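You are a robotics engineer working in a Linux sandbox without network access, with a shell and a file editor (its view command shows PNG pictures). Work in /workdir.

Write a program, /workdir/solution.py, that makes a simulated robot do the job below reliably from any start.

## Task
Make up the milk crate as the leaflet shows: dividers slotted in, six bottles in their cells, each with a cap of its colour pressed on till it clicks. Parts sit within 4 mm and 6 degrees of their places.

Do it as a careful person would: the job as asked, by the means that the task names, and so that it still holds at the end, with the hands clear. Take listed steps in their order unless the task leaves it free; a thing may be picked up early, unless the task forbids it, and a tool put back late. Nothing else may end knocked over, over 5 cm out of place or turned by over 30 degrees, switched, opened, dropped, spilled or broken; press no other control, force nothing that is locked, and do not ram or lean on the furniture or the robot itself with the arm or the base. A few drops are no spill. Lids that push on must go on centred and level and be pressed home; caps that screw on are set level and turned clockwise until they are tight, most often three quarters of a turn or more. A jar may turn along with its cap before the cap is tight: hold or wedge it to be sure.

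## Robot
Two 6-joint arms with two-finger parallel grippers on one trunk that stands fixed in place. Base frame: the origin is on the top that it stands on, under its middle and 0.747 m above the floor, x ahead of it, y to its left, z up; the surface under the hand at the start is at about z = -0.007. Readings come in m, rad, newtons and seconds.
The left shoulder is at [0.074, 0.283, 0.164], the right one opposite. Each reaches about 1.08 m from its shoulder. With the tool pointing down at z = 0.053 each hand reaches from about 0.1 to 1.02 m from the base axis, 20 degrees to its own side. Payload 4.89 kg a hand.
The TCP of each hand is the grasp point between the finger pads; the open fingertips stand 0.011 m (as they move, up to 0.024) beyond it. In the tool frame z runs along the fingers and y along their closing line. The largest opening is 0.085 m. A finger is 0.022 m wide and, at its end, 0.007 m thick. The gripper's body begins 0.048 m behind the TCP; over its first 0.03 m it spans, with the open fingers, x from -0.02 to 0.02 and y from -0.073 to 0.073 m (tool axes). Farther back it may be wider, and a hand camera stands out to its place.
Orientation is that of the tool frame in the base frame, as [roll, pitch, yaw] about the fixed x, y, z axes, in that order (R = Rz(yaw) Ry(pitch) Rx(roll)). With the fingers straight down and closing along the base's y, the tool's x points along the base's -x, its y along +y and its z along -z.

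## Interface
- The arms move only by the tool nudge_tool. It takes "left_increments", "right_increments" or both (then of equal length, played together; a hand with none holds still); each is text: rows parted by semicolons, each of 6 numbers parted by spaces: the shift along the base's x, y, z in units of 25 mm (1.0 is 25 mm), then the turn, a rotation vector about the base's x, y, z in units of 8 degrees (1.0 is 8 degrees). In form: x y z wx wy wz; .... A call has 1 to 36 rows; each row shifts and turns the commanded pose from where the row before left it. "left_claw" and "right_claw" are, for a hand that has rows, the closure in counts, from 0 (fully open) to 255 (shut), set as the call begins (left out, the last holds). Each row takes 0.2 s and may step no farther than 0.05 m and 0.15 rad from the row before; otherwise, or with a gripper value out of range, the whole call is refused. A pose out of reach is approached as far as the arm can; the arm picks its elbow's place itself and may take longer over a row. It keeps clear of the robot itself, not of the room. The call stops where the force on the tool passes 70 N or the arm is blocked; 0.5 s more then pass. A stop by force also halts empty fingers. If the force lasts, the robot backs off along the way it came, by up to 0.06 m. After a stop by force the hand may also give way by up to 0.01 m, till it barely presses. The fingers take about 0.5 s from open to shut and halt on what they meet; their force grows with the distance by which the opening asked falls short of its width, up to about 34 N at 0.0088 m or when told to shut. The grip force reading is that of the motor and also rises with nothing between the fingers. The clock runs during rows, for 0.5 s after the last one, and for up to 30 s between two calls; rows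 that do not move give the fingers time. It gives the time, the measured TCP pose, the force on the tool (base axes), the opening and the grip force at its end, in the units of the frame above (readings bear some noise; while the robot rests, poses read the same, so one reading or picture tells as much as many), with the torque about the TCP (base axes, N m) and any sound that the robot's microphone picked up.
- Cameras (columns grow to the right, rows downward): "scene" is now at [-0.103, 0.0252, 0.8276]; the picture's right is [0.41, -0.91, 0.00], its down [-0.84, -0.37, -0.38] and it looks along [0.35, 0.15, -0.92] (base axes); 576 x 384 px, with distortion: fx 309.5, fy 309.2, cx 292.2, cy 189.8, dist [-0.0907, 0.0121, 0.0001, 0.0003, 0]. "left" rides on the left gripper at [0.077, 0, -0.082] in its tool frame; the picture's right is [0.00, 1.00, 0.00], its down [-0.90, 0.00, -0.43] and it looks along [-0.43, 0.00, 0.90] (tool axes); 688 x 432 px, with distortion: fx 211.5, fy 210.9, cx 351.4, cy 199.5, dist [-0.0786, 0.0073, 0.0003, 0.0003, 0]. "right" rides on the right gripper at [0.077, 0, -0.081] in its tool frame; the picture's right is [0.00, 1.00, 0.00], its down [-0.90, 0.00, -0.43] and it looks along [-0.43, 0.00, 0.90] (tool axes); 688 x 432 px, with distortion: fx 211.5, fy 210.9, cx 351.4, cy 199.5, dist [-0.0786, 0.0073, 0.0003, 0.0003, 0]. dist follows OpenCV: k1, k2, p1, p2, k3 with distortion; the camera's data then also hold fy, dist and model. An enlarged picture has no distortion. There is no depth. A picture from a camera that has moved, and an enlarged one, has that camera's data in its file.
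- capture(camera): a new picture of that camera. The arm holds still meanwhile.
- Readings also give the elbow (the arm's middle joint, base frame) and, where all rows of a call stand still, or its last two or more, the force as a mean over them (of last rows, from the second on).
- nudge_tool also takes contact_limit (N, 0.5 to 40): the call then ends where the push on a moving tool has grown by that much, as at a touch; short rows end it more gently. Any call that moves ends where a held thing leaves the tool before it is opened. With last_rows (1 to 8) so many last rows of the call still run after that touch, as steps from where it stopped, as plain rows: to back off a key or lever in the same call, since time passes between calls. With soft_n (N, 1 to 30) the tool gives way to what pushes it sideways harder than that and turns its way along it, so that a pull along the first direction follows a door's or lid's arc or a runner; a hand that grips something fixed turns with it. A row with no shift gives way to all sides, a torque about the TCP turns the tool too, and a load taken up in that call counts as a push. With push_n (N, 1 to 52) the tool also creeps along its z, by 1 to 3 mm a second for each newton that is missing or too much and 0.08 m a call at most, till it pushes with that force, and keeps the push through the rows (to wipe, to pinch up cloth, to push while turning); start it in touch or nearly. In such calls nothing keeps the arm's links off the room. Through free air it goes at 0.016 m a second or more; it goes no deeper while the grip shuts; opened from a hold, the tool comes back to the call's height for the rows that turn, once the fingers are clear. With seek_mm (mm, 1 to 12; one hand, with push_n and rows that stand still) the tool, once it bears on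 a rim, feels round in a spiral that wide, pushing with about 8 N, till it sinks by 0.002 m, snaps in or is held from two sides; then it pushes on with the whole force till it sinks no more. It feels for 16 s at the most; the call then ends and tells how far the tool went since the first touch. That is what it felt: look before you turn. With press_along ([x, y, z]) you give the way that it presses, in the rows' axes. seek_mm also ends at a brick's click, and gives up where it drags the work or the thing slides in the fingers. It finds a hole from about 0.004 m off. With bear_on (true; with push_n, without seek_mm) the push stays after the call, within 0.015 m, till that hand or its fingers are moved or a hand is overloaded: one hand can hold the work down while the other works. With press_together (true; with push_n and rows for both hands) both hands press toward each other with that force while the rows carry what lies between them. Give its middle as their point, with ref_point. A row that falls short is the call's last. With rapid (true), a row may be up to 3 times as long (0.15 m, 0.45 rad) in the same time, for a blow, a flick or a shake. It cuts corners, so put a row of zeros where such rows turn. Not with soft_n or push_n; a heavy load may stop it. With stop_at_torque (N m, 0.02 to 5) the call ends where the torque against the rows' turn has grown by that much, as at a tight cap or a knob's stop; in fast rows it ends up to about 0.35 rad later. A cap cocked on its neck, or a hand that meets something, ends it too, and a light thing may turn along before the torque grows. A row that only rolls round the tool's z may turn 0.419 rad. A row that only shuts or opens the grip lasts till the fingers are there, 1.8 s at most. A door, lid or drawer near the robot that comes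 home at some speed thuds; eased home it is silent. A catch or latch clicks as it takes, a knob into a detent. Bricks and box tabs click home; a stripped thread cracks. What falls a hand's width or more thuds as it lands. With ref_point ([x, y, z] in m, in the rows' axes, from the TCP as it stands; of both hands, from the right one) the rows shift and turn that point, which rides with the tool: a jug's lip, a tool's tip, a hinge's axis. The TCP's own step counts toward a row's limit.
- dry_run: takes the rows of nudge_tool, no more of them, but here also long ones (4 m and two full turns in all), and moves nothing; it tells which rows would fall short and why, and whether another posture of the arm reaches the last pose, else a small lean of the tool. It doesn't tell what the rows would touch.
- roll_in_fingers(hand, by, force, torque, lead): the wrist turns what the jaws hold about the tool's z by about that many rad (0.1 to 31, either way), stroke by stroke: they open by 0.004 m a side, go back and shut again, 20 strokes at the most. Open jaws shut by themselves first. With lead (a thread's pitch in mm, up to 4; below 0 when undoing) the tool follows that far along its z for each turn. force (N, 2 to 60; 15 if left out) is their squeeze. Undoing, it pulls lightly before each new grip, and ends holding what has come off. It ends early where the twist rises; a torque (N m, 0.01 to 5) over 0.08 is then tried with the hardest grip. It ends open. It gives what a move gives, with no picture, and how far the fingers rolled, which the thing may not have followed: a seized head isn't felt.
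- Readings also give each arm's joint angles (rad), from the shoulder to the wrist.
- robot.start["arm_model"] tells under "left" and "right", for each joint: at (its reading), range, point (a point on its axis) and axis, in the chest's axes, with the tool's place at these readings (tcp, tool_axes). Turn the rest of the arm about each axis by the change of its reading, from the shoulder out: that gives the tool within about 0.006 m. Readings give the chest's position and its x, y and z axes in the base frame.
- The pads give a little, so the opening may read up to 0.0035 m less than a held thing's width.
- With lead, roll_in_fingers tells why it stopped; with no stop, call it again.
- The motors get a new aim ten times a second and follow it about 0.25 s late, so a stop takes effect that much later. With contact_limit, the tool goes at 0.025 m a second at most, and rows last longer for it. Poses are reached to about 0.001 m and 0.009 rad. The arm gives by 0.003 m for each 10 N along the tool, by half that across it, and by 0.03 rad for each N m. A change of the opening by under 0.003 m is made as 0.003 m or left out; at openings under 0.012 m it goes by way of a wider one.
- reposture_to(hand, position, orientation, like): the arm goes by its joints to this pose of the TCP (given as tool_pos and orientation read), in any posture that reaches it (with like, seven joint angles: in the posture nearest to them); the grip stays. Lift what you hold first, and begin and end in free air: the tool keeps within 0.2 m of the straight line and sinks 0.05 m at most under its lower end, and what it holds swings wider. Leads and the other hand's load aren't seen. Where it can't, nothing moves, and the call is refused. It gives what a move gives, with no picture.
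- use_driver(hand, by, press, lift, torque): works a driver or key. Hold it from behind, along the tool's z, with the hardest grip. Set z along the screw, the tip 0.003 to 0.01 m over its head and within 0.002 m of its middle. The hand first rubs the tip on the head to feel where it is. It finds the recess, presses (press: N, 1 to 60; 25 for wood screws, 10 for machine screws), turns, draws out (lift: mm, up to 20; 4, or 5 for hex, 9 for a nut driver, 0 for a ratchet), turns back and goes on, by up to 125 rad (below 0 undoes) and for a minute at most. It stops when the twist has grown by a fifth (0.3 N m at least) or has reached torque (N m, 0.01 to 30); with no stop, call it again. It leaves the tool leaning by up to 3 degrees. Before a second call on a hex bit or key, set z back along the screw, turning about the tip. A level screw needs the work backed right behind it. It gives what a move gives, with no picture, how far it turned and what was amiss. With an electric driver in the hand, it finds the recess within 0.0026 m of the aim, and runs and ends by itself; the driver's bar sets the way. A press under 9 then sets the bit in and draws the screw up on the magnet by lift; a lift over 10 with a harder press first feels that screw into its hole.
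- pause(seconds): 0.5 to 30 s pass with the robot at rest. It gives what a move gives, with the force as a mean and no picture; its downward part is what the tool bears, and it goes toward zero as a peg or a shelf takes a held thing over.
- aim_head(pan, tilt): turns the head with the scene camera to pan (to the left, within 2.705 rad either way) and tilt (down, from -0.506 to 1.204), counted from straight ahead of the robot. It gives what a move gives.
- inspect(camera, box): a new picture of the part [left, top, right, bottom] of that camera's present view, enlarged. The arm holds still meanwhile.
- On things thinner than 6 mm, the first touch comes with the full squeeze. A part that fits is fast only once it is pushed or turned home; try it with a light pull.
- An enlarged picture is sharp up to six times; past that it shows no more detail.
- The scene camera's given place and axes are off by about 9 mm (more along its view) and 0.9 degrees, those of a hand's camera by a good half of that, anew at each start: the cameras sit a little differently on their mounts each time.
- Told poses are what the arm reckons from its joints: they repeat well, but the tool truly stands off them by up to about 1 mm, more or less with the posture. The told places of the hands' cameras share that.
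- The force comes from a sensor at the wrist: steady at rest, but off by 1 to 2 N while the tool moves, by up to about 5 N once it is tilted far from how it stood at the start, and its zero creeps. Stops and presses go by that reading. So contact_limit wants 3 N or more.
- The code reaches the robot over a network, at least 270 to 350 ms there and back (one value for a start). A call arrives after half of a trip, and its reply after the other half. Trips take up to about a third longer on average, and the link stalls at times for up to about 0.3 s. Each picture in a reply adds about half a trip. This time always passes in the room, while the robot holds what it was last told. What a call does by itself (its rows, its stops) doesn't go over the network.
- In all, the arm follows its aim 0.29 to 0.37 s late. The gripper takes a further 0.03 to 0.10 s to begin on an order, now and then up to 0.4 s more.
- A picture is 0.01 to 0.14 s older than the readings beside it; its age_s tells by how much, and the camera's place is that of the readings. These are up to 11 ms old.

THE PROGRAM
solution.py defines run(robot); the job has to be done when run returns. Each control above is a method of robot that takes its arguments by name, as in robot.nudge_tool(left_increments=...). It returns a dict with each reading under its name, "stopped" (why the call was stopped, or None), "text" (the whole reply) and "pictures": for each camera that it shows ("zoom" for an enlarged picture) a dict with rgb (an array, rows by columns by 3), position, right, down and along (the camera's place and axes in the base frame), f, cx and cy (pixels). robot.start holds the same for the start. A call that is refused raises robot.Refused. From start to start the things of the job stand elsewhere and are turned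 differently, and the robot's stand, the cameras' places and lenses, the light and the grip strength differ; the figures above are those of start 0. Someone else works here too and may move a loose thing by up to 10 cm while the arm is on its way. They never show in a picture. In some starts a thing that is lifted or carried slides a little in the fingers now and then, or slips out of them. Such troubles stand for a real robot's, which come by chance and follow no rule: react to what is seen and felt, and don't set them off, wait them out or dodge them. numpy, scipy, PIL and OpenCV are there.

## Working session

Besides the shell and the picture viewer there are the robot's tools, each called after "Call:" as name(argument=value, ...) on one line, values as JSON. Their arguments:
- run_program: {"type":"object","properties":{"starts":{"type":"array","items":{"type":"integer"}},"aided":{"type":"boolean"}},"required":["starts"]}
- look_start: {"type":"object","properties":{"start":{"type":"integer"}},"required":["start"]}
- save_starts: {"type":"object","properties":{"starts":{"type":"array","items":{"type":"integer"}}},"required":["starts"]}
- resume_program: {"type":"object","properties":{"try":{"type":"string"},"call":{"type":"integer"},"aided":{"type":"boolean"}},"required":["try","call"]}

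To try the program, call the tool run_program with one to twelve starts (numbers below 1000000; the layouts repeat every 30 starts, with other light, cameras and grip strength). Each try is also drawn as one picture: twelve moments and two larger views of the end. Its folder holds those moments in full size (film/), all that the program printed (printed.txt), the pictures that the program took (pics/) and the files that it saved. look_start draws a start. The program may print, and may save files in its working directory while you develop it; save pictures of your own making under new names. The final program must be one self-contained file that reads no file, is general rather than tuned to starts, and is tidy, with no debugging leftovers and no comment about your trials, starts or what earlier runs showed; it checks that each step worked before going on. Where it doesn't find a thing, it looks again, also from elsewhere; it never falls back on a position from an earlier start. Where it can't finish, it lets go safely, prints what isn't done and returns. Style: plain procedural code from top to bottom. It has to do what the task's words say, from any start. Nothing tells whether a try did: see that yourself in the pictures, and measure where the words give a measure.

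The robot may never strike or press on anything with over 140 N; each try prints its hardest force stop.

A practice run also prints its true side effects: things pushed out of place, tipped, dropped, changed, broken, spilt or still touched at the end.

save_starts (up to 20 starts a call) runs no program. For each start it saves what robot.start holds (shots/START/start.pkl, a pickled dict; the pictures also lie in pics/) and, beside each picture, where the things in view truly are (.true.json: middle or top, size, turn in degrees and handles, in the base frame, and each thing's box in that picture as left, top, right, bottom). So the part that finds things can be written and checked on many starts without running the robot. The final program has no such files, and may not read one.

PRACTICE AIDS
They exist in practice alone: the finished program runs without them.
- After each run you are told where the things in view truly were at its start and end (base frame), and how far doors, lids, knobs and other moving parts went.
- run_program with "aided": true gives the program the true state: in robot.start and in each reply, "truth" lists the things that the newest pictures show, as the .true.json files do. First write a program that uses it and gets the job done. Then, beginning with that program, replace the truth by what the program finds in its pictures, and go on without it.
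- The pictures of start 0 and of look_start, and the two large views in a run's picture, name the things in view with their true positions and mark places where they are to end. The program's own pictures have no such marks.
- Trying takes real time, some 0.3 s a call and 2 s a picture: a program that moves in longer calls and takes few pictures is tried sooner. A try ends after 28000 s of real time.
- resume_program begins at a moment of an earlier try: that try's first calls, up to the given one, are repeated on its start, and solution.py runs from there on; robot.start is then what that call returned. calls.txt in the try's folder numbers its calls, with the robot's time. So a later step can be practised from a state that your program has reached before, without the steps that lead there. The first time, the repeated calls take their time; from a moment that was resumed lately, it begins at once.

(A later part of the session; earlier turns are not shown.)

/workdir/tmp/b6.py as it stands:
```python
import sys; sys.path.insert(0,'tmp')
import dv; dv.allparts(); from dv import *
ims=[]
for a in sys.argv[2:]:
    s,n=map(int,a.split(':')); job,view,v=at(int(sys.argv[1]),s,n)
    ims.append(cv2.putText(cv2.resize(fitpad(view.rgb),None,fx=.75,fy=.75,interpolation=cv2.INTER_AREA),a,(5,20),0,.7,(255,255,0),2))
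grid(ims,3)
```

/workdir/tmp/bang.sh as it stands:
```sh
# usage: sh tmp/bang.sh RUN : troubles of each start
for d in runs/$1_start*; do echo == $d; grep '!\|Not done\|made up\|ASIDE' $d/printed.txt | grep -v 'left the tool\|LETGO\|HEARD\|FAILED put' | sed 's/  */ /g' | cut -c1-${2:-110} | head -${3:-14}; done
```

Call:
run_program(starts=[270,271,276,281,282,284,285,286,287,289,290,291], aided=true)

```text
start 270: the program ran to its end; ended at 877 s after 467 calls; force stops 0; side effects: none; picture: runs/040_start270/film.png
truly, at the start (base frame, m): milk crate middle [0.395, 0.071, 0.026], turned -86.0 degrees; long divider middle [0.49, -0.156, 0.038], turned -92.0 degrees; short divider middle [0.4, -0.153, 0.038], turned -92.0 degrees; short divider middle [0.445, -0.154, 0.038], turned -92.0 degrees; whole milk bottle middle [0.401, 0.381, 0.066], turned -32.0 degrees; whole milk bottle middle [0.234, -0.042, 0.066], turned -14.0 degrees; semi-skimmed milk bottle middle [0.411, 0.273, 0.066], turned -160.0 degrees; semi-skimmed milk bottle middle [0.163, 0.492, 0.066], turned 69.0 degrees; skimmed milk bottle middle [0.355, 0.501, 0.066], turned 163.0 degrees; blue bottle cap middle [0.174, 0.195, 0.0], turned -27.0 degrees; blue bottle cap middle [0.256, 0.158, 0.0], turned -173.0 degrees; green bottle cap middle [0.436, -0.279, 0.0], turned -30.0 degrees; green bottle cap middle [0.135, -0.122, 0.0], turned 75.0 degrees; red bottle cap middle [0.232, -0.181, 0.0], turned -94.0 degrees; red bottle cap middle [0.319, -0.243, 0.0], turned 157.0 degrees; divider rack middle [0.445, -0.154, 0.005], turned -92.0 degrees
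truly, at the end (base frame, m): milk crate middle [0.396, 0.071, 0.026], turned -86.0 degrees; long divider middle [0.396, 0.071, 0.038], turned -86.0 degrees; short divider middle [0.394, 0.102, 0.038], turned 4.0 degrees; short divider middle [0.398, 0.039, 0.038], turned 4.0 degrees; whole milk bottle middle [0.361, 0.132, 0.074], turned -42.0 degrees; whole milk bottle middle [0.423, 0.137, 0.074], turned -24.0 degrees; semi-skimmed milk bottle middle [0.364, 0.068, 0.074], turned -166.0 degrees; semi-skimmed milk bottle middle [0.427, 0.073, 0.074], turned -2.0 degrees; skimmed milk bottle middle [0.367, 0.004, 0.074], turned 94.0 degrees; skimmed milk bottle middle [0.432, 0.009, 0.074], turned 92.0 degrees; blue bottle cap middle [0.361, 0.132, 0.143], turned -52.0 degrees; blue bottle cap middle [0.423, 0.137, 0.143], turned -154.0 degrees; green bottle cap middle [0.364, 0.068, 0.143], turned 9.0 degrees; green bottle cap middle [0.427, 0.073, 0.143], turned 126.0 degrees; red bottle cap middle [0.432, 0.009, 0.143], turned -59.0 degrees; red bottle cap middle [0.367, 0.004, 0.143], turned 118.0 degrees

start 271: the program ran to its end; ended at 966 s after 499 calls; force stops 0; side effects: none; picture: runs/040_start271/film.png
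truly, at the start (base frame, m): milk crate middle [0.299, -0.011, 0.023], turned -72.0 degrees; long divider middle [0.448, -0.216, 0.035], turned -77.0 degrees; short divider middle [0.36, -0.235, 0.035], turned -77.0 degrees; short divider middle [0.404, -0.225, 0.035], turned -77.0 degrees; whole milk bottle middle [0.034, 0.152, 0.063], turned -130.0 degrees; whole milk bottle middle [0.151, -0.031, 0.063], turned 167.0 degrees; semi-skimmed milk bottle middle [0.192, 0.22, 0.018], turned 57.0 degrees; semi-skimmed milk bottle middle [0.409, 0.237, 0.063], turned -78.0 degrees; skimmed milk bottle middle [0.304, 0.245, 0.018], turned 80.0 degrees; skimmed milk bottle middle [0.433, 0.32, 0.063], turned 14.0 degrees; blue bottle cap middle [0.442, 0.072, -0.003], turned 18.0 degrees; blue bottle cap middle [0.163, 0.158, -0.003], turned 41.0 degrees; green bottle cap middle [0.457, -0.028, -0.003], turned 18.0 degrees; green bottle cap middle [0.207, -0.24, -0.003], turned 111.0 degrees; red bottle cap middle [0.338, -0.354, -0.003], turned -3.0 degrees; red bottle cap middle [0.179, -0.141, -0.003], turned 54.0 degrees
truly, at the end (base frame, m): milk crate middle [0.299, -0.011, 0.023], turned -72.0 degrees; long divider middle [0.3, -0.011, 0.035], turned -72.0 degrees; short divider middle [0.289, 0.019, 0.035], turned 18.0 degrees; short divider middle [0.31, -0.042, 0.035], turned 17.0 degrees; whole milk bottle middle [0.248, 0.041, 0.071], turned -115.0 degrees; whole milk bottle middle [0.309, 0.06, 0.071], turned 64.0 degrees; semi-skimmed milk bottle middle [0.269, -0.021, 0.071], turned 108.0 degrees; semi-skimmed milk bottle middle [0.33, 0.001, 0.071], turned -116.0 degrees; skimmed milk bottle middle [0.287, -0.082, 0.071], turned 34.0 degrees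; skimmed milk bottle middle [0.35, -0.061, 0.071], turned 20.0 degrees; blue bottle cap middle [0.309, 0.06, 0.141], turned 7.0 degrees; blue bottle cap middle [0.248, 0.041, 0.141], turned 33.0 degrees; green bottle cap middle [0.33, 0.001, 0.141], turned 24.0 degrees; green bottle cap middle [0.269, -0.021, 0.141], turned 143.0 degrees; red bottle cap middle [0.287, -0.082, 0.141], turned 15.0 degrees; red bottle cap middle [0.35, -0.061, 0.141], turned 70.0 degrees

start 276: the program ran to its end; ended at 917 s after 461 calls; force stops 0; side effects: none; picture: runs/040_start276/film.png
truly, at the start (base frame, m): milk crate middle [0.239, -0.082, 0.024], turned -23.0 degrees; long divider middle [0.482, -0.294, 0.036], turned -79.0 degrees; short divider middle [0.394, -0.312, 0.036], turned -79.0 degrees; short divider middle [0.438, -0.303, 0.036], turned -79.0 degrees; whole milk bottle middle [0.254, 0.292, 0.019], turned -50.0 degrees; whole milk bottle middle [0.414, 0.041, 0.064], turned 42.0 degrees; semi-skimmed milk bottle middle [0.324, 0.209, 0.064], turned -117.0 degrees; semi-skimmed milk bottle middle [0.445, 0.237, 0.064], turned -93.0 degrees; skimmed milk bottle middle [0.118, 0.077, 0.064], turned -75.0 degrees; skimmed milk bottle middle [0.244, 0.088, 0.064], turned -137.0 degrees; blue bottle cap middle [0.304, -0.285, -0.002], turned 50.0 degrees; blue bottle cap middle [0.219, -0.269, -0.002], turned 89.0 degrees; green bottle cap middle [0.148, -0.277, -0.002], turned 17.0 degrees; green bottle cap middle [0.424, -0.121, -0.002], turned 43.0 degrees; red bottle cap middle [0.32, -0.389, -0.002], turned 80.0 degrees; leaflet middle [0.606, -0.066, 0.124], turned -81.0 degrees
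truly, at the end (base frame, m): milk crate middle [0.24, -0.081, 0.024], turned -23.0 degrees; long divider middle [0.24, -0.081, 0.036], turned -23.0 degrees; short divider middle [0.21, -0.069, 0.036], turned -114.0 degrees; short divider middle [0.269, -0.094, 0.036], turned -114.0 degrees; whole milk bottle middle [0.168, -0.087, 0.072], turned -164.0 degrees; whole milk bottle middle [0.192, -0.027, 0.072], turned 31.0 degrees; semi-skimmed milk bottle middle [0.228, -0.112, 0.072], turned -153.0 degrees; semi-skimmed milk bottle middle [0.254, -0.054, 0.072], turned 150.0 degrees; skimmed milk bottle middle [0.311, -0.079, 0.072], turned 172.0 degrees; skimmed milk bottle middle [0.287, -0.137, 0.072], turned -145.0 degrees; blue bottle cap middle [0.168, -0.087, 0.141], turned 100.0 degrees; blue bottle cap middle [0.192, -0.027, 0.141], turned 99.0 degrees; green bottle cap middle [0.228, -0.112, 0.141], turned 36.0 degrees; green bottle cap middle [0.254, -0.054, 0.141], turned 34.0 degrees; red bottle cap middle [0.287, -0.137, 0.141], turned 129.0 degrees; red bottle cap middle [0.311, -0.079, 0.141], turned 87.0 degrees

start 281: the program ran to its end; ended at 807 s after 434 calls; force stops 0; side effects: none; picture: runs/040_start281/film.png
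truly, at the start (base frame, m): milk crate middle [0.319, -0.023, 0.033], turned -69.0 degrees; long divider middle [0.434, -0.265, 0.045], turned -104.0 degrees; short divider middle [0.347, -0.243, 0.045], turned -104.0 degrees; short divider middle [0.391, -0.254, 0.045], turned -104.0 degrees; whole milk bottle middle [0.421, 0.173, 0.073], turned -110.0 degrees; whole milk bottle middle [0.438, 0.285, 0.073], turned 174.0 degrees; semi-skimmed milk bottle middle [0.248, 0.189, 0.073], turned -54.0 degrees; semi-skimmed milk bottle middle [0.215, 0.315, 0.073], turned -27.0 degrees; skimmed milk bottle middle [0.1, 0.035, 0.073], turned 111.0 degrees; skimmed milk bottle middle [0.051, 0.119, 0.073], turned 64.0 degrees; blue bottle cap middle [0.167, -0.063, 0.007], turned 36.0 degrees; blue bottle cap middle [0.471, -0.098, 0.007], turned -115.0 degrees; green bottle cap middle [0.229, -0.196, 0.007], turned 132.0 degrees; green bottle cap middle [0.268, -0.298, 0.007], turned 115.0 degrees; red bottle cap middle [0.303, -0.442, 0.007], turned 57.0 degrees; red bottle cap middle [0.459, 0.012, 0.007], turned 80.0 degrees
truly, at the end (base frame, m): milk crate middle [0.319, -0.023, 0.033], turned -69.0 degrees; long divider middle [0.319, -0.023, 0.045], turned -69.0 degrees; short divider middle [0.307, 0.007, 0.045], turned 21.0 degrees; short divider middle [0.33, -0.052, 0.045], turned -159.0 degrees; whole milk bottle middle [0.326, 0.049, 0.081], turned -135.0 degrees; whole milk bottle middle [0.267, 0.026, 0.081], turned 135.0 degrees; semi-skimmed milk bottle middle [0.29, -0.034, 0.081], turned -81.0 degrees; semi-skimmed milk bottle middle [0.349, -0.011, 0.081], turned 55.0 degrees; skimmed milk bottle middle [0.372, -0.07, 0.081], turned 159.0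 degrees; skimmed milk bottle middle [0.311, -0.095, 0.081], turned 87.0 degrees; blue bottle cap middle [0.326, 0.049, 0.15], turned 68.0 degrees; blue bottle cap middle [0.267, 0.026, 0.15], turned -122.0 degrees; green bottle cap middle [0.349, -0.011, 0.15], turned -163.0 degrees; green bottle cap middle [0.29, -0.034, 0.15], turned 133.0 degrees; red bottle cap middle [0.311, -0.095, 0.15], turned 75.0 degrees; red bottle cap middle [0.372, -0.07, 0.15], turned 72.0 degrees

start 282: the program ran to its end; ended at 823 s after 436 calls; force stops 0; side effects: none; picture: runs/040_start282/film.png
truly, at the start (base frame, m): milk crate middle [0.305, -0.029, 0.033], turned -88.0 degrees; long divider middle [0.478, -0.295, 0.045], turned -87.0 degrees; short divider middle [0.388, -0.3, 0.045], turned -87.0 degrees; short divider middle [0.433, -0.298, 0.045], turned -87.0 degrees; whole milk bottle middle [0.456, 0.248, 0.073], turned -88.0 degrees; whole milk bottle middle [0.163, 0.185, 0.073], turned 125.0 degrees; semi-skimmed milk bottle middle [0.197, 0.339, 0.073], turned 13.0 degrees; semi-skimmed milk bottle middle [0.332, 0.319, 0.073], turned 65.0 degrees; skimmed milk bottle middle [0.178, -0.054, 0.073], turned -113.0 degrees; skimmed milk bottle middle [0.359, 0.218, 0.073], turned -46.0 degrees; blue bottle cap middle [0.422, 0.116, 0.007], turned 0.0 degrees; blue bottle cap middle [0.37, -0.172, 0.007], turned -174.0 degrees; green bottle cap middle [0.496, -0.439, 0.007], turned 55.0 degrees; green bottle cap middle [0.235, -0.272, 0.007], turned -32.0 degrees; red bottle cap middle [0.114, 0.044, 0.007], turned -131.0 degrees; red bottle cap middle [0.34, -0.449, 0.007], turned -18.0 degrees
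truly, at the end (base frame, m): milk crate middle [0.306, -0.029, 0.033], turned -88.0 degrees; long divider middle [0.306, -0.029, 0.045], turned -88.0 degrees; short divider middle [0.305, 0.003, 0.045], turned 2.0 degrees; short divider middle [0.307, -0.061, 0.045], turned 2.0 degrees; whole milk bottle middle [0.271, 0.035, 0.081], turned -88.0 degrees; whole milk bottle middle [0.336, 0.037, 0.081], turned 84.0 degrees; semi-skimmed milk bottle middle [0.339, -0.029, 0.081], turned -76.0 degrees; semi-skimmed milk bottle middle [0.273, -0.03, 0.081], turned 7.0 degrees; skimmed milk bottle middle [0.339, -0.093, 0.081], turned -132.0 degrees; skimmed milk bottle middle [0.276, -0.095, 0.081], turned -54.0 degrees; blue bottle cap middle [0.336, 0.037, 0.15], turned -15.0 degrees; blue bottle cap middle [0.271, 0.035, 0.15], turned -158.0 degrees; green bottle cap middle [0.273, -0.03, 0.15], turned 152.0 degrees; green bottle cap middle [0.339, -0.029, 0.15], turned -5.0 degrees; red bottle cap middle [0.276, -0.095, 0.15], turned -163.0 degrees; red bottle cap middle [0.339, -0.093, 0.15], turned 42.0 degrees

start 284: the program ran to its end; ended at 816 s after 440 calls; force stops 0; side effects: none; picture: runs/040_start284/film.png
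truly, at the start (base frame, m): milk crate middle [0.327, 0.053, 0.032], turned -100.0 degrees; long divider middle [0.411, -0.205, 0.044], turned -119.0 degrees; short divider middle [0.332, -0.162, 0.044], turned -119.0 degrees; short divider middle [0.372, -0.184, 0.044], turned -119.0 degrees; whole milk bottle middle [0.156, 0.276, 0.072], turned 129.0 degrees; whole milk bottle middle [0.579, 0.308, 0.072], turned 112.0 degrees; semi-skimmed milk bottle middle [0.243, 0.354, 0.072], turned 10.0 degrees; semi-skimmed milk bottle middle [0.439, 0.499, 0.072], turned -43.0 degrees; skimmed milk bottle middle [0.304, 0.494, 0.072], turned 138.0 degrees; skimmed milk bottle middle [0.417, 0.273, 0.072], turned 127.0 degrees; blue bottle cap middle [0.418, -0.349, 0.006], turned -43.0 degrees; blue bottle cap middle [0.437, -0.011, 0.006], turned -157.0 degrees; green bottle cap middle [0.162, -0.22, 0.006], turned 63.0 degrees; green bottle cap middle [0.163, -0.301, 0.006], turned 2.0 degrees; red bottle cap middle [0.18, 0.1, 0.006], turned -48.0 degrees; red bottle cap middle [0.235, -0.088, 0.006], turned -174.0 degrees
truly, at the end (base frame, m): milk crate middle [0.327, 0.053, 0.032], turned -100.0 degrees; long divider middle [0.327, 0.053, 0.044], turned -100.0 degrees; short divider middle [0.322, 0.021, 0.044], turned 170.0 degrees; short divider middle [0.332, 0.085, 0.044], turned -10.0 degrees; whole milk bottle middle [0.37, 0.11, 0.08], turned 37.0 degrees; whole milk bottle middle [0.304, 0.123, 0.08], turned 92.0 degrees; semi-skimmed milk bottle middle [0.359, 0.047, 0.08], turned 2.0 degrees; semi-skimmed milk bottle middle [0.294, 0.06, 0.08], turned -114.0 degrees; skimmed milk bottle middle [0.283, -0.006, 0.08], turned 52.0 degrees; skimmed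 milk bottle middle [0.348, -0.017, 0.08], turned 122.0 degrees; blue bottle cap middle [0.37, 0.11, 0.15], turned 9.0 degrees; blue bottle cap middle [0.304, 0.123, 0.15], turned -137.0 degrees; green bottle cap middle [0.359, 0.047, 0.15], turned 94.0 degrees; green bottle cap middle [0.294, 0.06, 0.15], turned 54.0 degrees; red bottle cap middle [0.348, -0.017, 0.15], turned -41.0 degrees; red bottle cap middle [0.283, -0.006, 0.15], turned 173.0 degrees

start 285: the program ran to its end; ended at 637 s after 329 calls; force stops 0; side effects: none; picture: runs/040_start285/film.png
truly, at the start (base frame, m): milk crate middle [0.328, 0.096, 0.027], turned -48.0 degrees; long divider middle [0.461, -0.131, 0.039], turned -76.0 degrees; short divider middle [0.374, -0.153, 0.039], turned -76.0 degrees; short divider middle [0.418, -0.142, 0.039], turned -76.0 degrees; whole milk bottle middle [0.147, 0.094, 0.067], turned -52.0 degrees; whole milk bottle middle [0.327, 0.326, 0.067], turned -167.0 degrees; semi-skimmed milk bottle middle [0.211, 0.439, 0.067], turned 133.0 degrees; semi-skimmed milk bottle middle [0.189, 0.331, 0.067], turned -12.0 degrees; skimmed milk bottle middle [-0.016, 0.11, 0.022], turned -57.0 degrees; skimmed milk bottle middle [0.309, 0.443, 0.067], turned -114.0 degrees; blue bottle cap middle [0.285, -0.102, 0.001], turned 62.0 degrees; blue bottle cap middle [0.216, -0.223, 0.001], turned -137.0 degrees; green bottle cap middle [0.312, -0.221, 0.001], turned -66.0 degrees; green bottle cap middle [0.125, -0.147, 0.001], turned -126.0 degrees; red bottle cap middle [0.109, -0.028, 0.001], turned 11.0 degrees; red bottle cap middle [0.333, -0.317, 0.001], turned -137.0 degrees
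truly, at the end (base frame, m): milk crate middle [0.329, 0.096, 0.027], turned -48.0 degrees; long divider middle [0.329, 0.096, 0.039], turned -48.0 degrees; short divider middle [0.307, 0.12, 0.039], turned 42.0 degrees; short divider middle [0.35, 0.072, 0.039], turned -138.0 degrees; whole milk bottle middle [0.309, 0.166, 0.075], turned -71.0 degrees; whole milk bottle middle [0.262, 0.122, 0.075], turned -167.0 degrees; semi-skimmed milk bottle middle [0.307, 0.075, 0.075], turned -55.0 degrees; semi-skimmed milk bottle middle [0.354, 0.118, 0.075], turned -57.0 degrees; skimmed milk bottle middle [-0.016, 0.11, 0.022], turned -57.0 degrees; skimmed milk bottle middle [0.396, 0.07, 0.075], turned -114.0 degrees; blue bottle cap middle [0.285, -0.102, 0.001], turned 62.0 degrees; blue bottle cap middle [0.216, -0.223, 0.001], turned -137.0 degrees; green bottle cap middle [0.312, -0.221, 0.001], turned -66.0 degrees; green bottle cap middle [0.125, -0.147, 0.001], turned -126.0 degrees; red bottle cap middle [0.109, -0.028, 0.001], turned 11.0 degrees; red bottle cap middle [0.333, -0.317, 0.001], turned -137.0 degrees

start 286: the program ran to its end; ended at 820 s after 443 calls; force stops 0; side effects: none; picture: runs/040_start286/film.png
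truly, at the start (base frame, m): milk crate middle [0.324, -0.145, 0.026], turned -173.0 degrees; long divider middle [0.431, -0.332, 0.038], turned -83.0 degrees; short divider middle [0.342, -0.343, 0.038], turned -83.0 degrees; short divider middle [0.386, -0.337, 0.038], turned -83.0 degrees; whole milk bottle middle [0.35, 0.005, 0.066], turned -69.0 degrees; whole milk bottle middle [0.218, 0.337, 0.066], turned 87.0 degrees; semi-skimmed milk bottle middle [0.248, 0.149, 0.066], turned -92.0 degrees; semi-skimmed milk bottle middle [0.354, 0.164, 0.066], turned 161.0 degrees; skimmed milk bottle middle [0.032, 0.154, 0.066], turned 101.0 degrees; skimmed milk bottle middle [0.224, 0.045, 0.066], turned 84.0 degrees; blue bottle cap middle [0.085, -0.089, 0.0], turned 51.0 degrees; blue bottle cap middle [0.223, -0.295, 0.0], turned -13.0 degrees; green bottle cap middle [0.371, -0.471, 0.0], turned 30.0 degrees; green bottle cap middle [0.075, -0.305, 0.0], turned 63.0 degrees; red bottle cap middle [0.269, -0.399, 0.0], turned -6.0 degrees; red bottle cap middle [0.086, -0.195, 0.0], turned 13.0 degrees
truly, at the end (base frame, m): milk crate middle [0.324, -0.146, 0.026], turned -173.0 degrees; long divider middle [0.325, -0.146, 0.038], turned 7.0 degrees; short divider middle [0.293, -0.15, 0.038], turned -83.0 degrees; short divider middle [0.356, -0.143, 0.038], turned -82.0 degrees; whole milk bottle middle [0.263, -0.187, 0.074], turned -79.0 degrees; whole milk bottle middle [0.256, -0.123, 0.074], turned -36.0 degrees; semi-skimmed milk bottle middle [0.319, -0.114, 0.074], turned -128.0 degrees; semi-skimmed milk bottle middle [0.33, -0.178, 0.074], turned 125.0 degrees; skimmed milk bottle middle [0.392, -0.171, 0.074], turned 78.0 degrees; skimmed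 milk bottle middle [0.384, -0.107, 0.074], turned 60.0 degrees; blue bottle cap middle [0.263, -0.187, 0.143], turned 13.0 degrees; blue bottle cap middle [0.256, -0.123, 0.143], turned -7.0 degrees; green bottle cap middle [0.319, -0.114, 0.143], turned 83.0 degrees; green bottle cap middle [0.33, -0.178, 0.143], turned 120.0 degrees; red bottle cap middle [0.392, -0.171, 0.143], turned 15.0 degrees; red bottle cap middle [0.384, -0.107, 0.143], turned 37.0 degrees

start 287: the program ran to its end; ended at 797 s after 436 calls; force stops 0; side effects: none; picture: runs/040_start287/film.png
truly, at the start (base frame, m): milk crate middle [0.322, 0.034, 0.03], turned -93.0 degrees; long divider middle [0.453, -0.21, 0.042], turned -97.0 degrees; short divider middle [0.363, -0.199, 0.042], turned -97.0 degrees; short divider middle [0.408, -0.205, 0.042], turned -97.0 degrees; whole milk bottle middle [0.534, 0.222, 0.07], turned -171.0 degrees; whole milk bottle middle [0.132, 0.209, 0.07], turned -24.0 degrees; semi-skimmed milk bottle middle [0.473, 0.388, 0.07], turned 141.0 degrees; semi-skimmed milk bottle middle [0.28, 0.283, 0.07], turned 83.0 degrees; skimmed milk bottle middle [0.219, 0.507, 0.07], turned -153.0 degrees; skimmed milk bottle middle [0.403, 0.189, 0.07], turned -160.0 degrees; blue bottle cap middle [0.445, 0.051, 0.004], turned 51.0 degrees; blue bottle cap middle [0.217, -0.213, 0.004], turned 43.0 degrees; green bottle cap middle [0.137, -0.04, 0.004], turned -83.0 degrees; green bottle cap middle [0.304, -0.332, 0.004], turned 156.0 degrees; red bottle cap middle [0.163, 0.085, 0.004], turned 31.0 degrees; red bottle cap middle [0.296, -0.132, 0.004], turned -46.0 degrees
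truly, at the end (base frame, m): milk crate middle [0.322, 0.033, 0.03], turned -94.0 degrees; long divider middle [0.322, 0.033, 0.042], turned -94.0 degrees; short divider middle [0.324, 0.065, 0.042], turned -3.0 degrees; short divider middle [0.32, 0.001, 0.042], turned -4.0 degrees; whole milk bottle middle [0.293, 0.098, 0.078], turned -175.0 degrees; whole milk bottle middle [0.358, 0.094, 0.078], turned -40.0 degrees; semi-skimmed milk bottle middle [0.289, 0.036, 0.078], turned 95.0 degrees; semi-skimmed milk bottle middle [0.355, 0.031, 0.078], turned 72.0 degrees; skimmed milk bottle middle [0.348, -0.035, 0.078], turned 7.0 degrees; skimmed milk bottle middle [0.286, -0.029, 0.078], turned -166.0 degrees; blue bottle cap middle [0.293, 0.098, 0.147], turned 67.0 degrees; blue bottle cap middle [0.358, 0.094, 0.147], turned 70.0 degrees; green bottle cap middle [0.289, 0.036, 0.147], turned -11.0 degrees; green bottle cap middle [0.355, 0.031, 0.147], turned -178.0 degrees; red bottle cap middle [0.348, -0.035, 0.147], turned 74.0 degrees; red bottle cap middle [0.286, -0.029, 0.147], turned -62.0 degrees

start 289: the program ran to its end; ended at 848 s after 442 calls; force stops 0; side effects: none; picture: runs/040_start289/film.png
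truly, at the start (base frame, m): milk crate middle [0.285, -0.018, 0.028], turned -99.0 degrees; long divider middle [0.411, -0.228, 0.04], turned -90.0 degrees; short divider middle [0.321, -0.229, 0.04], turned -90.0 degrees; short divider middle [0.366, -0.228, 0.04], turned -90.0 degrees; whole milk bottle middle [0.378, 0.325, 0.068], turned -54.0 degrees; whole milk bottle middle [0.157, 0.06, 0.068], turned 146.0 degrees; semi-skimmed milk bottle middle [0.23, 0.223, 0.068], turned 30.0 degrees; semi-skimmed milk bottle middle [0.392, 0.451, 0.068], turned -80.0 degrees; skimmed milk bottle middle [0.331, 0.187, 0.068], turned 18.0 degrees; skimmed milk bottle middle [0.209, 0.392, 0.068], turned -88.0 degrees; blue bottle cap middle [0.406, 0.034, 0.002], turned 174.0 degrees; blue bottle cap middle [0.121, -0.033, 0.002], turned -6.0 degrees; green bottle cap middle [0.277, -0.444, 0.002], turned -144.0 degrees; green bottle cap middle [0.395, -0.393, 0.002], turned -6.0 degrees; red bottle cap middle [0.161, -0.212, 0.002], turned -144.0 degrees; red bottle cap middle [0.247, -0.291, 0.002], turned -124.0 degrees
truly, at the end (base frame, m): milk crate middle [0.285, -0.017, 0.028], turned -99.0 degrees; long divider middle [0.285, -0.018, 0.04], turned -99.0 degrees; short divider middle [0.29, 0.014, 0.04], turned -9.0 degrees; short divider middle [0.279, -0.05, 0.04], turned -10.0 degrees; whole milk bottle middle [0.263, 0.05, 0.076], turned -81.0 degrees; whole milk bottle middle [0.327, 0.041, 0.076], turned 122.0 degrees; semi-skimmed milk bottle middle [0.316, -0.026, 0.076], turned 12.0 degrees; semi-skimmed milk bottle middle [0.253, -0.012, 0.076], turned -159.0 degrees; skimmed milk bottle middle [0.243, -0.077, 0.076], turned 11.0 degrees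; skimmed milk bottle middle [0.307, -0.087, 0.076], turned 156.0 degrees; blue bottle cap middle [0.327, 0.041, 0.146], turned 154.0 degrees; blue bottle cap middle [0.263, 0.05, 0.146], turned 7.0 degrees; green bottle cap middle [0.253, -0.012, 0.146], turned -135.0 degrees; green bottle cap middle [0.316, -0.026, 0.146], turned 61.0 degrees; red bottle cap middle [0.307, -0.087, 0.146], turned -122.0 degrees; red bottle cap middle [0.243, -0.077, 0.146], turned -147.0 degrees

start 290: the program ran to its end; ended at 842 s after 466 calls; force stops 0; side effects: none; picture: runs/040_start290/film.png
truly, at the start (base frame, m): milk crate middle [0.297, 0.033, 0.032], turned -2.0 degrees; long divider middle [0.395, -0.235, 0.044], turned -91.0 degrees; short divider middle [0.305, -0.234, 0.044], turned -91.0 degrees; short divider middle [0.35, -0.235, 0.044], turned -91.0 degrees; whole milk bottle middle [0.239, 0.226, 0.072], turned -30.0 degrees; whole milk bottle middle [0.265, 0.325, 0.072], turned 95.0 degrees; semi-skimmed milk bottle middle [0.142, 0.197, 0.072], turned -48.0 degrees; semi-skimmed milk bottle middle [0.392, 0.392, 0.072], turned -106.0 degrees; skimmed milk bottle middle [0.53, 0.257, 0.072], turned 41.0 degrees; skimmed milk bottle middle [0.432, 0.168, 0.072], turned -127.0 degrees; blue bottle cap middle [0.215, -0.083, 0.006], turned 54.0 degrees; blue bottle cap middle [0.212, -0.195, 0.006], turned -81.0 degrees; green bottle cap middle [0.503, -0.403, 0.006], turned 175.0 degrees; green bottle cap middle [0.402, -0.402, 0.006], turned 144.0 degrees; red bottle cap middle [0.447, -0.062, 0.006], turned 151.0 degrees; red bottle cap middle [0.333, -0.101, 0.006], turned 38.0 degrees
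truly, at the end (base frame, m): milk crate middle [0.298, 0.034, 0.032], turned -1.0 degrees; long divider middle [0.298, 0.034, 0.044], turned -1.0 degrees; short divider middle [0.266, 0.034, 0.044], turned -92.0 degrees; short divider middle [0.33, 0.032, 0.044], turned -93.0 degrees; whole milk bottle middle [0.233, 0.003, 0.08], turned -53.0 degrees; whole milk bottle middle [0.236, 0.067, 0.08], turned 170.0 degrees; semi-skimmed milk bottle middle [0.299, 0.065, 0.08], turned -59.0 degrees; semi-skimmed milk bottle middle [0.299, 0.004, 0.08], turned -166.0 degrees; skimmed milk bottle middle [0.361, 0.0, 0.08], turned -54.0 degrees; skimmed milk bottle middle [0.363, 0.064, 0.08], turned -127.0 degrees; blue bottle cap middle [0.233, 0.003, 0.149], turned 72.0 degrees; blue bottle cap middle [0.236, 0.067, 0.149], turned -66.0 degrees; green bottle cap middle [0.299, 0.065, 0.149], turned -113.0 degrees; green bottle cap middle [0.299, 0.004, 0.149], turned -140.0 degrees; red bottle cap middle [0.363, 0.064, 0.149], turned 150.0 degrees; red bottle cap middle [0.361, 0.0, 0.149], turned 53.0 degrees

start 291: the program ran to its end; ended at 950 s after 484 calls; force stops 0; side effects: none; picture: runs/040_start291/film.png
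truly, at the start (base frame, m): milk crate middle [0.29, 0.092, 0.027], turned -81.0 degrees; long divider middle [0.426, -0.161, 0.039], turned -76.0 degrees; short divider middle [0.339, -0.182, 0.039], turned -76.0 degrees; short divider middle [0.383, -0.171, 0.039], turned -76.0 degrees; whole milk bottle middle [0.154, 0.005, 0.067], turned 173.0 degrees; whole milk bottle middle [-0.044, 0.268, 0.067], turned 115.0 degrees; semi-skimmed milk bottle middle [0.225, 0.367, 0.067], turned 102.0 degrees; semi-skimmed milk bottle middle [0.187, 0.487, 0.067], turned 163.0 degrees; skimmed milk bottle middle [0.073, 0.085, 0.067], turned 133.0 degrees; skimmed milk bottle middle [0.215, 0.289, 0.067], turned 97.0 degrees; blue bottle cap middle [0.304, -0.454, 0.001], turned 99.0 degrees; blue bottle cap middle [0.446, -0.299, 0.001], turned 78.0 degrees; green bottle cap middle [0.325, -0.065, 0.001], turned -25.0 degrees; green bottle cap middle [0.25, -0.319, 0.001], turned 82.0 degrees; red bottle cap middle [0.24, -0.08, 0.001], turned -127.0 degrees; red bottle cap middle [0.09, -0.143, 0.001], turned -127.0 degrees
truly, at the end (base frame, m): milk crate middle [0.291, 0.092, 0.027], turned -81.0 degrees; long divider middle [0.291, 0.092, 0.039], turned -80.0 degrees; short divider middle [0.285, 0.123, 0.039], turned 10.0 degrees; short divider middle [0.296, 0.061, 0.039], turned 10.0 degrees; whole milk bottle middle [0.248, 0.151, 0.075], turned -101.0 degrees; whole milk bottle middle [0.312, 0.161, 0.075], turned 95.0 degrees; semi-skimmed milk bottle middle [0.26, 0.086, 0.075], turned 85.0 degrees; semi-skimmed milk bottle middle [0.32, 0.099, 0.075], turned -72.0 degrees; skimmed milk bottle middle [0.269, 0.024, 0.075], turned 129.0 degrees;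 skimmed milk bottle middle [0.332, 0.033, 0.075], turned 146.0 degrees; blue bottle cap middle [0.248, 0.151, 0.144], turned 80.0 degrees; blue bottle cap middle [0.312, 0.161, 0.144], turned 131.0 degrees; green bottle cap middle [0.32, 0.099, 0.144], turned -36.0 degrees; green bottle cap middle [0.26, 0.086, 0.144], turned 111.0 degrees; red bottle cap middle [0.332, 0.033, 0.144], turned -126.0 degrees; red bottle cap middle [0.269, 0.024, 0.144], turned -150.0 degrees
```

```bash
cd /workdir; sh tmp/bang.sh 040 130 12; grep -v '^$' runs/040_start285/printed.txt | grep -e '---\|stock' | cut -c1-250 | head -20
```

```text
== runs/040_start270
 275.2 #142 !FAILED take [0.0583, 0.006]
 297.0 #152 !SEARCH ['bottle']
The crate is made up.
== runs/040_start271
 446.1 #226 --- red bottle left cost 0.0 [0.233 0.255 0.019] -> [ 0.36 0.26 -0.009] ASIDE cpu 60
 469.0 #237 !SEARCH ['bottle']
 489.9 #251 --- red bottle left cost 0.0 [0.249 0.236 0.019] -> [ 0.36 0.26 -0.009] ASIDE cpu 64
 574.7 #293 --- green bottle left cost 0.0 [0.13 0.259 0.019] -> [ 0.3 0.22 -0.009] ASIDE cpu 66
The crate is made up.
== runs/040_start276
 491.9 #248 --- blue bottle left cost 0.0 [0.199 0.243 0.02 ] -> [ 0.38 0.06 -0.008] ASIDE cpu 59
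 694.4 #349 !MOVED blue cap [ 0.305 -0.287 -0.001] [ 0.327 -0.226 -0.001] err -1.5 -3.8 0.9
 696.8 #350 !FAILED take [0.0664, 0.0473]
The crate is made up.
== runs/040_start281
 434.8 #228 !MOVED rack [ 0.39 -0.254 0.012] [ 0.442 -0.194 0.012] ?
 487.9 #259 !MOVED rack [ 0.442 -0.194 0.012] [ 0.407 -0.249 0.012] ?
 613.7 #328 !MOVED rack [ 0.407 -0.249 0.012] [ 0.392 -0.255 0.012] ?
The crate is made up.
== runs/040_start282
The crate is made up.
== runs/040_start284
The crate is made up.
== runs/040_start285
 498.0 #250 !FAILED advance [0.0473, 0.0473]
 498.0 #250 !SEARCH []
 525.6 #264 !FAILED advance [0.0851, 0.0851]
 525.6 #264 !SEARCH []
 547.8 #277 !FAILED advance [0.0851, 0.0851]
 547.8 #277 !SEARCH []
 569.9 #290 !FAILED advance [0.0851, 0.0851]
 569.9 #290 !SEARCH []
 592.1 #303 !FAILED advance [0.0851, 0.0851]
 592.1 #303 !SEARCH []
 614.5 #316 !FAILED advance [0.0851, 0.0851]
 614.5 #316 !SEARCH []
== runs/040_start286
The crate is made up.
== runs/040_start287
The crate is made up.
== runs/040_start289
 510.0 #266 !MOVED red cap [ 0.247 -0.292 0.002] [ 0.227 -0.293 0.002] err -19.9 -2.0 0.4
 538.6 #280 !MOVED red cap [ 0.227 -0.293 0.002] [ 0.247 -0.292 0.002] err -0.5 -0.8 0.4
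The crate is made up.
== runs/040_start290
 343.8 #184 !FAILED sits_well [0.0852, 0.0468]
The crate is made up.
== runs/040_start291
 91.4 #38 !calibrate left 1 False err 0.7 -0.0 1.7 yaw 0.4
 147.8 #69 !calibrate left 1 False err 0.5 0.5 1.7 yaw 0.5
 206.8 #101 !calibrate left 1 False err -0.5 -0.2 1.7 yaw 0.5
 271.6 #134 !calibrate left 1 False err 0.5 -0.2 1.7 yaw 0.5
 330.3 #162 !calibrate left 1 False err 0.2 1.0 1.7 yaw 0.6
 518.3 #259 !SEARCH ['bottle']
The crate is made up.
  23.6 #16    stock 7 True [] [('red bottle', [0.007, 0.121, 0.023], 'lying')]
 104.6 #54   stock 19 True [] [('blue bottle', [0.147, 0.094, 0.047], ''), ('blue cap', [0.217, -0.222, 0.001], ''), ('blue cap', [0.285, -0.102, 0.001], ''), ('blue bottle', [0.328, 0.327, 0.047], ''), ('green bottle', [0.189, 0.332, 0.047], ''), ('
 104.6 #54   --- long divider right cost 0.0  [ 0.461 -0.131  0.002] -> [0.    0.    0.008]  cpu 49
 176.0 #81   --- short divider right cost 0.0  [ 0.418 -0.143  0.002] -> [0.032 0.    0.008]  cpu 50
 227.9 #109   --- short divider right cost 0.0  [ 0.374 -0.154  0.002] -> [-0.032  0.     0.008]  cpu 51
 281.6 #137   --- green bottle right cost 0.0  [ 0.189  0.332 -0.006] -> [0.    0.032 0.008]  cpu 53
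 324.4 #160   --- blue bottle right cost 0.0  [ 0.147  0.094 -0.006] -> [-0.064  0.032  0.008]  cpu 54
 363.1 #182   --- red bottle left cost 0.0  [ 0.31   0.444 -0.006] -> [0.064 0.032 0.008]  cpu 56
 409.0 #205   --- green bottle right cost 1.2  [ 0.211  0.44  -0.006] -> [ 0.    -0.032  0.008]  cpu 57
 459.0 #228   --- blue bottle right cost 0.0  [ 0.328  0.327 -0.006] -> [-0.064 -0.032  0.008]  cpu 58
 525.6 #264   stock 7 True [] []
 547.8 #277   stock 7 True [] []
 569.9 #290   stock 7 True [] []
 592.1 #303   stock 7 True [] []
 614.5 #316   stock 7 True [] []
 636.8 #329   stock 7 True [] []
```

View /workdir/runs/040_start285/film.png

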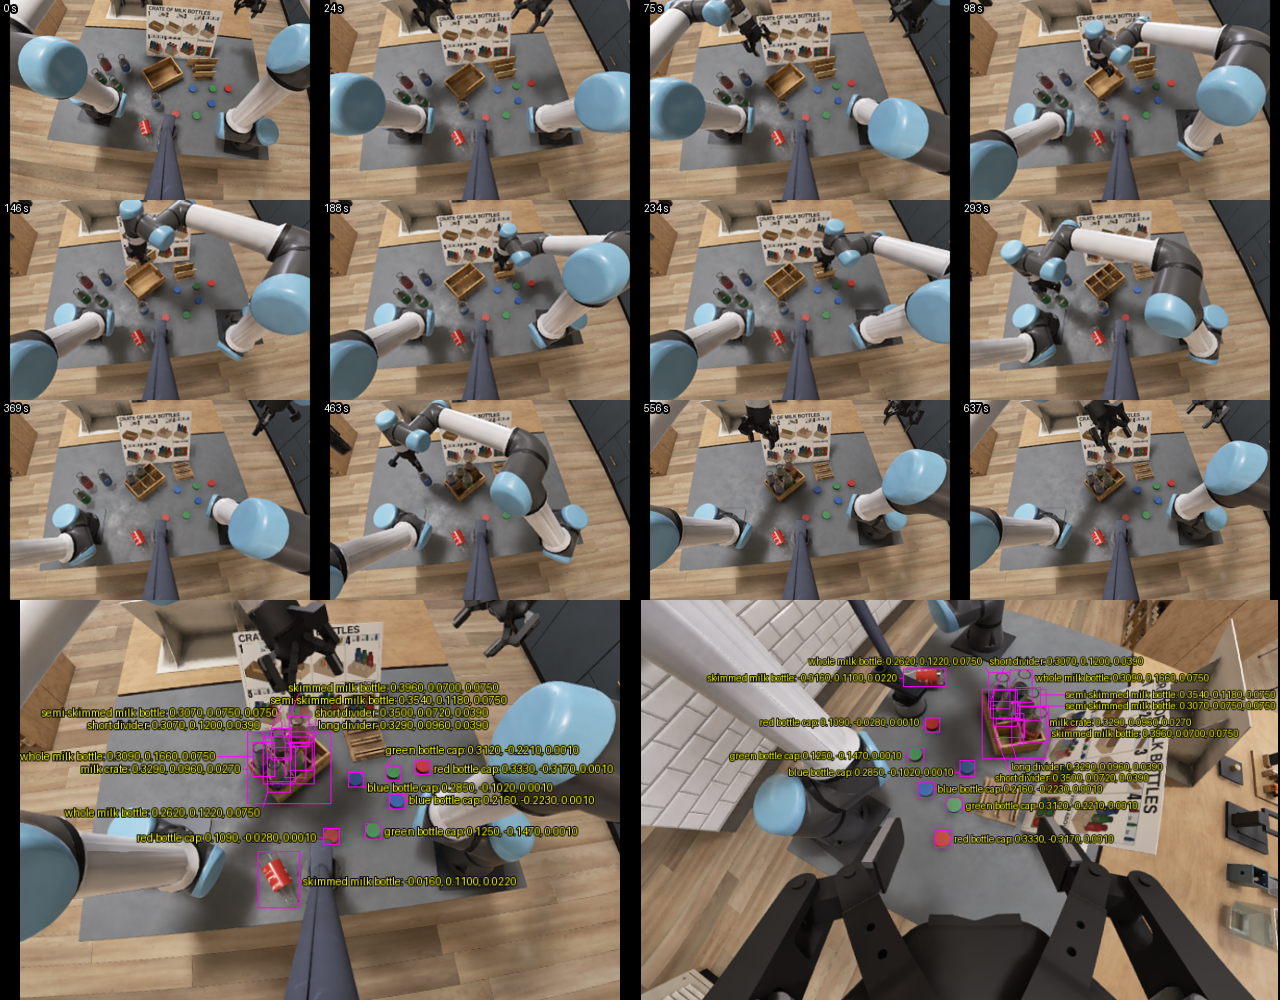

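```bash
cd /workdir && for a in "270 FAILED.take 3 14" "271 SEARCH 6 3" "290 FAILED.sits 9 12" "291 SEARCH 5 3"; do set -- $a; echo == $1; grep -v '^$' runs/040_start$1/printed.txt | sed 's/  */ /g' | cut -c1-140 | grep -m1 -B$3 -A$4 "!$2"; done; python tmp/b6.py 40 281:228 281:259 289:266
```

```text
== 270
 266.2 #137 --- green bottle left cost 2.4 [ 0.164 0.492 -0.006] -> [0. 0.032 0.008] cpu 51
 271.7 #139 measure close_in green bottle 0.55 by 1.0 err 0.3 -0.7 -0.9
 273.4 #141 measure close_in green bottle 0.58 by 0.2 err 0.5 -0.8 -0.8
 275.2 #142 !FAILED take [0.0583, 0.006]
 275.2 #142 --- green bottle left cost 3.6 [ 0.163 0.491 -0.006] -> [0. 0.032 0.008] cpu 53
 282.5 #144 measure close_in green bottle 0.58 by 1.2 err -0.3 -0.2 -1.0
 284.4 #146 measure close_in green bottle 0.52 by 0.4 err -0.4 0.1 -1.0
 291.4 #150 !STOP stopped in row 3 (left hand): the held thing left the tool; the commanded pose is now the measured one
 293.7 #150 !FAILED put [0.0223, 0.006]
 293.7 #150 !FAILED put [0.0223, 0.006]
 293.7 #150 !FAILED put [0.0223, 0.006]
 293.7 #150 !FAILED put [0.0223, 0.006]
 293.7 #150 !LETGO
 297.0 #152 !SEARCH ['bottle']
 324.7 #167 stock 7 True [] [('green bottle', [0.168, 0.493, 0.046], '')]
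 324.7 #167 --- green bottle left cost 2.4 [ 0.168 0.493 -0.006] -> [0. 0.032 0.008] cpu 56
 336.4 #170 measure close_in green bottle 0.63 by 3.0 err 0.7 -0.6 -1.6
 338.1 #172 measure close_in green bottle 0.66 by 0.2 err 0.6 -0.4 -1.5
== 271
 463.4 #235 !STOP stopped in row 4 (left hand): the held thing left the tool; the commanded pose is now the measured one
 465.2 #235 !FAILED put [0.0425, 0.0475]
 465.2 #235 !FAILED put [0.0425, 0.0475]
 465.2 #235 !FAILED put [0.0425, 0.0475]
 465.2 #235 !FAILED put [0.0425, 0.0475]
 465.2 #235 !LETGO
 469.0 #237 !SEARCH ['bottle']
 489.9 #251 stock 7 True [] [('red bottle', [0.301, 0.23, 0.019], 'lying')]
 489.9 #251 --- red bottle left cost 0.0 [0.249 0.236 0.019] -> [ 0.36 0.26 -0.009] ASIDE cpu 64
 496.7 #253 measure close_in red bottle 0.43 by 3.2 err -0.6 1.9 -1.9 tilt 90
== 290
 301.8 #159 --- green bottle right cost 0.0 [ 0.142 0.197 -0.001] -> [0. 0.032 0.008] cpu 50
 307.5 #162 measure close_in green bottle 0.57 by 1.3 err 0.7 -0.8 -0.2
 309.3 #164 measure close_in green bottle 0.57 by 0.5 err 0.3 -0.6 -0.2
 321.8 #172 hold bottle 1.09 by [-3.1 -0. 0.3] -0.7 err -1.1 0.5 0.1
 321.8 #172 measure sight crate 0.67 by 0.5 err 0.6 -0.1 -0.2 yaw -0.2
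 329.9 #176 touch lower 68.1
 339.4 #179 touch lower 0.2
 343.8 #184 measure sits_well crate 0.75 by 0.6 err 0.7 -0.7 -0.2 yaw -0.3
 343.8 #184 measure sits_well green bottle 0.76 by 5.4 err 0.7 -0.5 -0.2
 343.8 #184 !FAILED sits_well [0.0852, 0.0468]
 343.8 #184 --- green bottle right cost 0.0 [0.304 0.067 0.007] -> [0. 0.032 0.008] cpu 52
 347.2 #186 measure close_in green bottle 0.46 by 0.3 err 0.6 -0.8 -0.2
 348.9 #188 measure close_in green bottle 0.45 by 0.1 err 0.6 -0.8 -0.2
 360.4 #196 hold bottle 1.05 by [-2.9 -0. 0. ] -1.0 err -0.6 0.3 0.1
 360.4 #196 measure sight crate 0.67 by 0.1 err 0.6 0.4 -0.2 yaw -0.1
 374.3 #201 touch lower 0.8
 378.6 #206 measure sits_well crate 0.75 by 0.1 err 0.5 0.3 -0.2 yaw -0.3
 378.6 #206 measure sits_well green bottle 0.79 by 1.4 err 0.4 0.0 -0.2
 378.6 #206 --- red bottle right cost 0.0 [ 0.432 0.167 -0.001] -> [0.064 0.032 0.008] cpu 53
 382.3 #208 measure close_in red bottle 0.79 by 1.4 err 1.0 -0.5 -0.2
 384.0 #210 measure close_in red bottle 0.78 by 0.2 err 0.8 -0.6 -0.2
 396.5 #218 hold bottle 1.28 by [-1. -0. 1.4] -0.1 err -0.7 0.6 0.5
== 291
 514.6 #257 !FAILED put [0.0472, 0.0224]
 514.6 #257 !FAILED put [0.0472, 0.0224]
 514.6 #257 !FAILED put [0.0472, 0.0224]
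 514.6 #257 !FAILED put [0.0472, 0.0224]
 514.6 #257 !LETGO
 518.3 #259 !SEARCH ['bottle']
 552.4 #275 stock 7 True [] [('red bottle', [0.076, 0.084, 0.048], '')]
 552.4 #275 --- blue bottle right cost 0.0 [ 0.156 0.004 -0.005] -> [-0.064 -0.032 0.008] cpu 56
 558.2 #277 measure close_in blue bottle 0.55 by 1.7 err -0.1 -0.2 -1.0
```

View /workdir/tmp/m1.png

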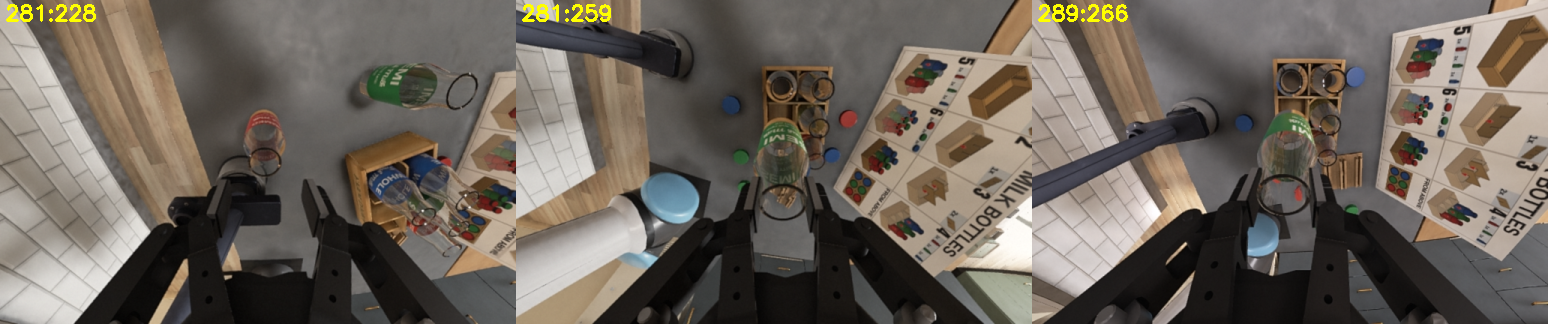

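```bash
cd /workdir && ls runs/040_start290 runs/040_start290/film; ls runs/040_start290/pics | head -8; ls runs/040_start290/pics | tail -4; ls tmp; ls shots | tr '\n' ' '; du -sh runs; df -h . | tail -1
```

```text
runs/040_start290:
calls.txt
film
film.png
log.pkl
pics
printed.txt
solution.py

runs/040_start290/film:
00_0s.png
01_22s.png
02_67s.png
03_126s.png
04_163s.png
05_206s.png
06_257s.png
07_322s.png
08_399s.png
09_554s.png
10_686s.png
11_842s.png
000_left.json
000_left.png
000_right.json
000_right.png
000_scene.json
000_scene.png
007_scene.json
007_scene.png
496_zoom.json
496_zoom.png
506_right.json
506_right.png
a.py
a1.py
a2.py
a3.py
a4.py
a5.py
a6.py
a7.py
a8.py
a9.py
all.txt
an1.py
b1.py
b2.py
b3.py
b4.py
b5.py
b6.py
b7.py
b8.py
b9.py
bang.sh
c1.py
c2.py
c3.py
dv.py
e1.py
e10.py
e11.py
e12.py
e2.py
e3.py
e4.py
e5.py
e6.py
e7.py
e8.py
e9.py
ed.py
m1.png
m2.png
m3.png
mont.py
o1.txt
o2.txt
plan_test.py
pr.sh
probe_fit.py
resume.py
show.sh
state.py
t1.py
t2.py
t3.py
t4.py
two.sh
0 1 10 11 12 13 14 15 16 17 19 2 20 21 22 23 24 25 26 27 29 3 4 5 6 7 8 9 7.8G	runs
/dev/vda        252G  9.4G   72G  12% /
```

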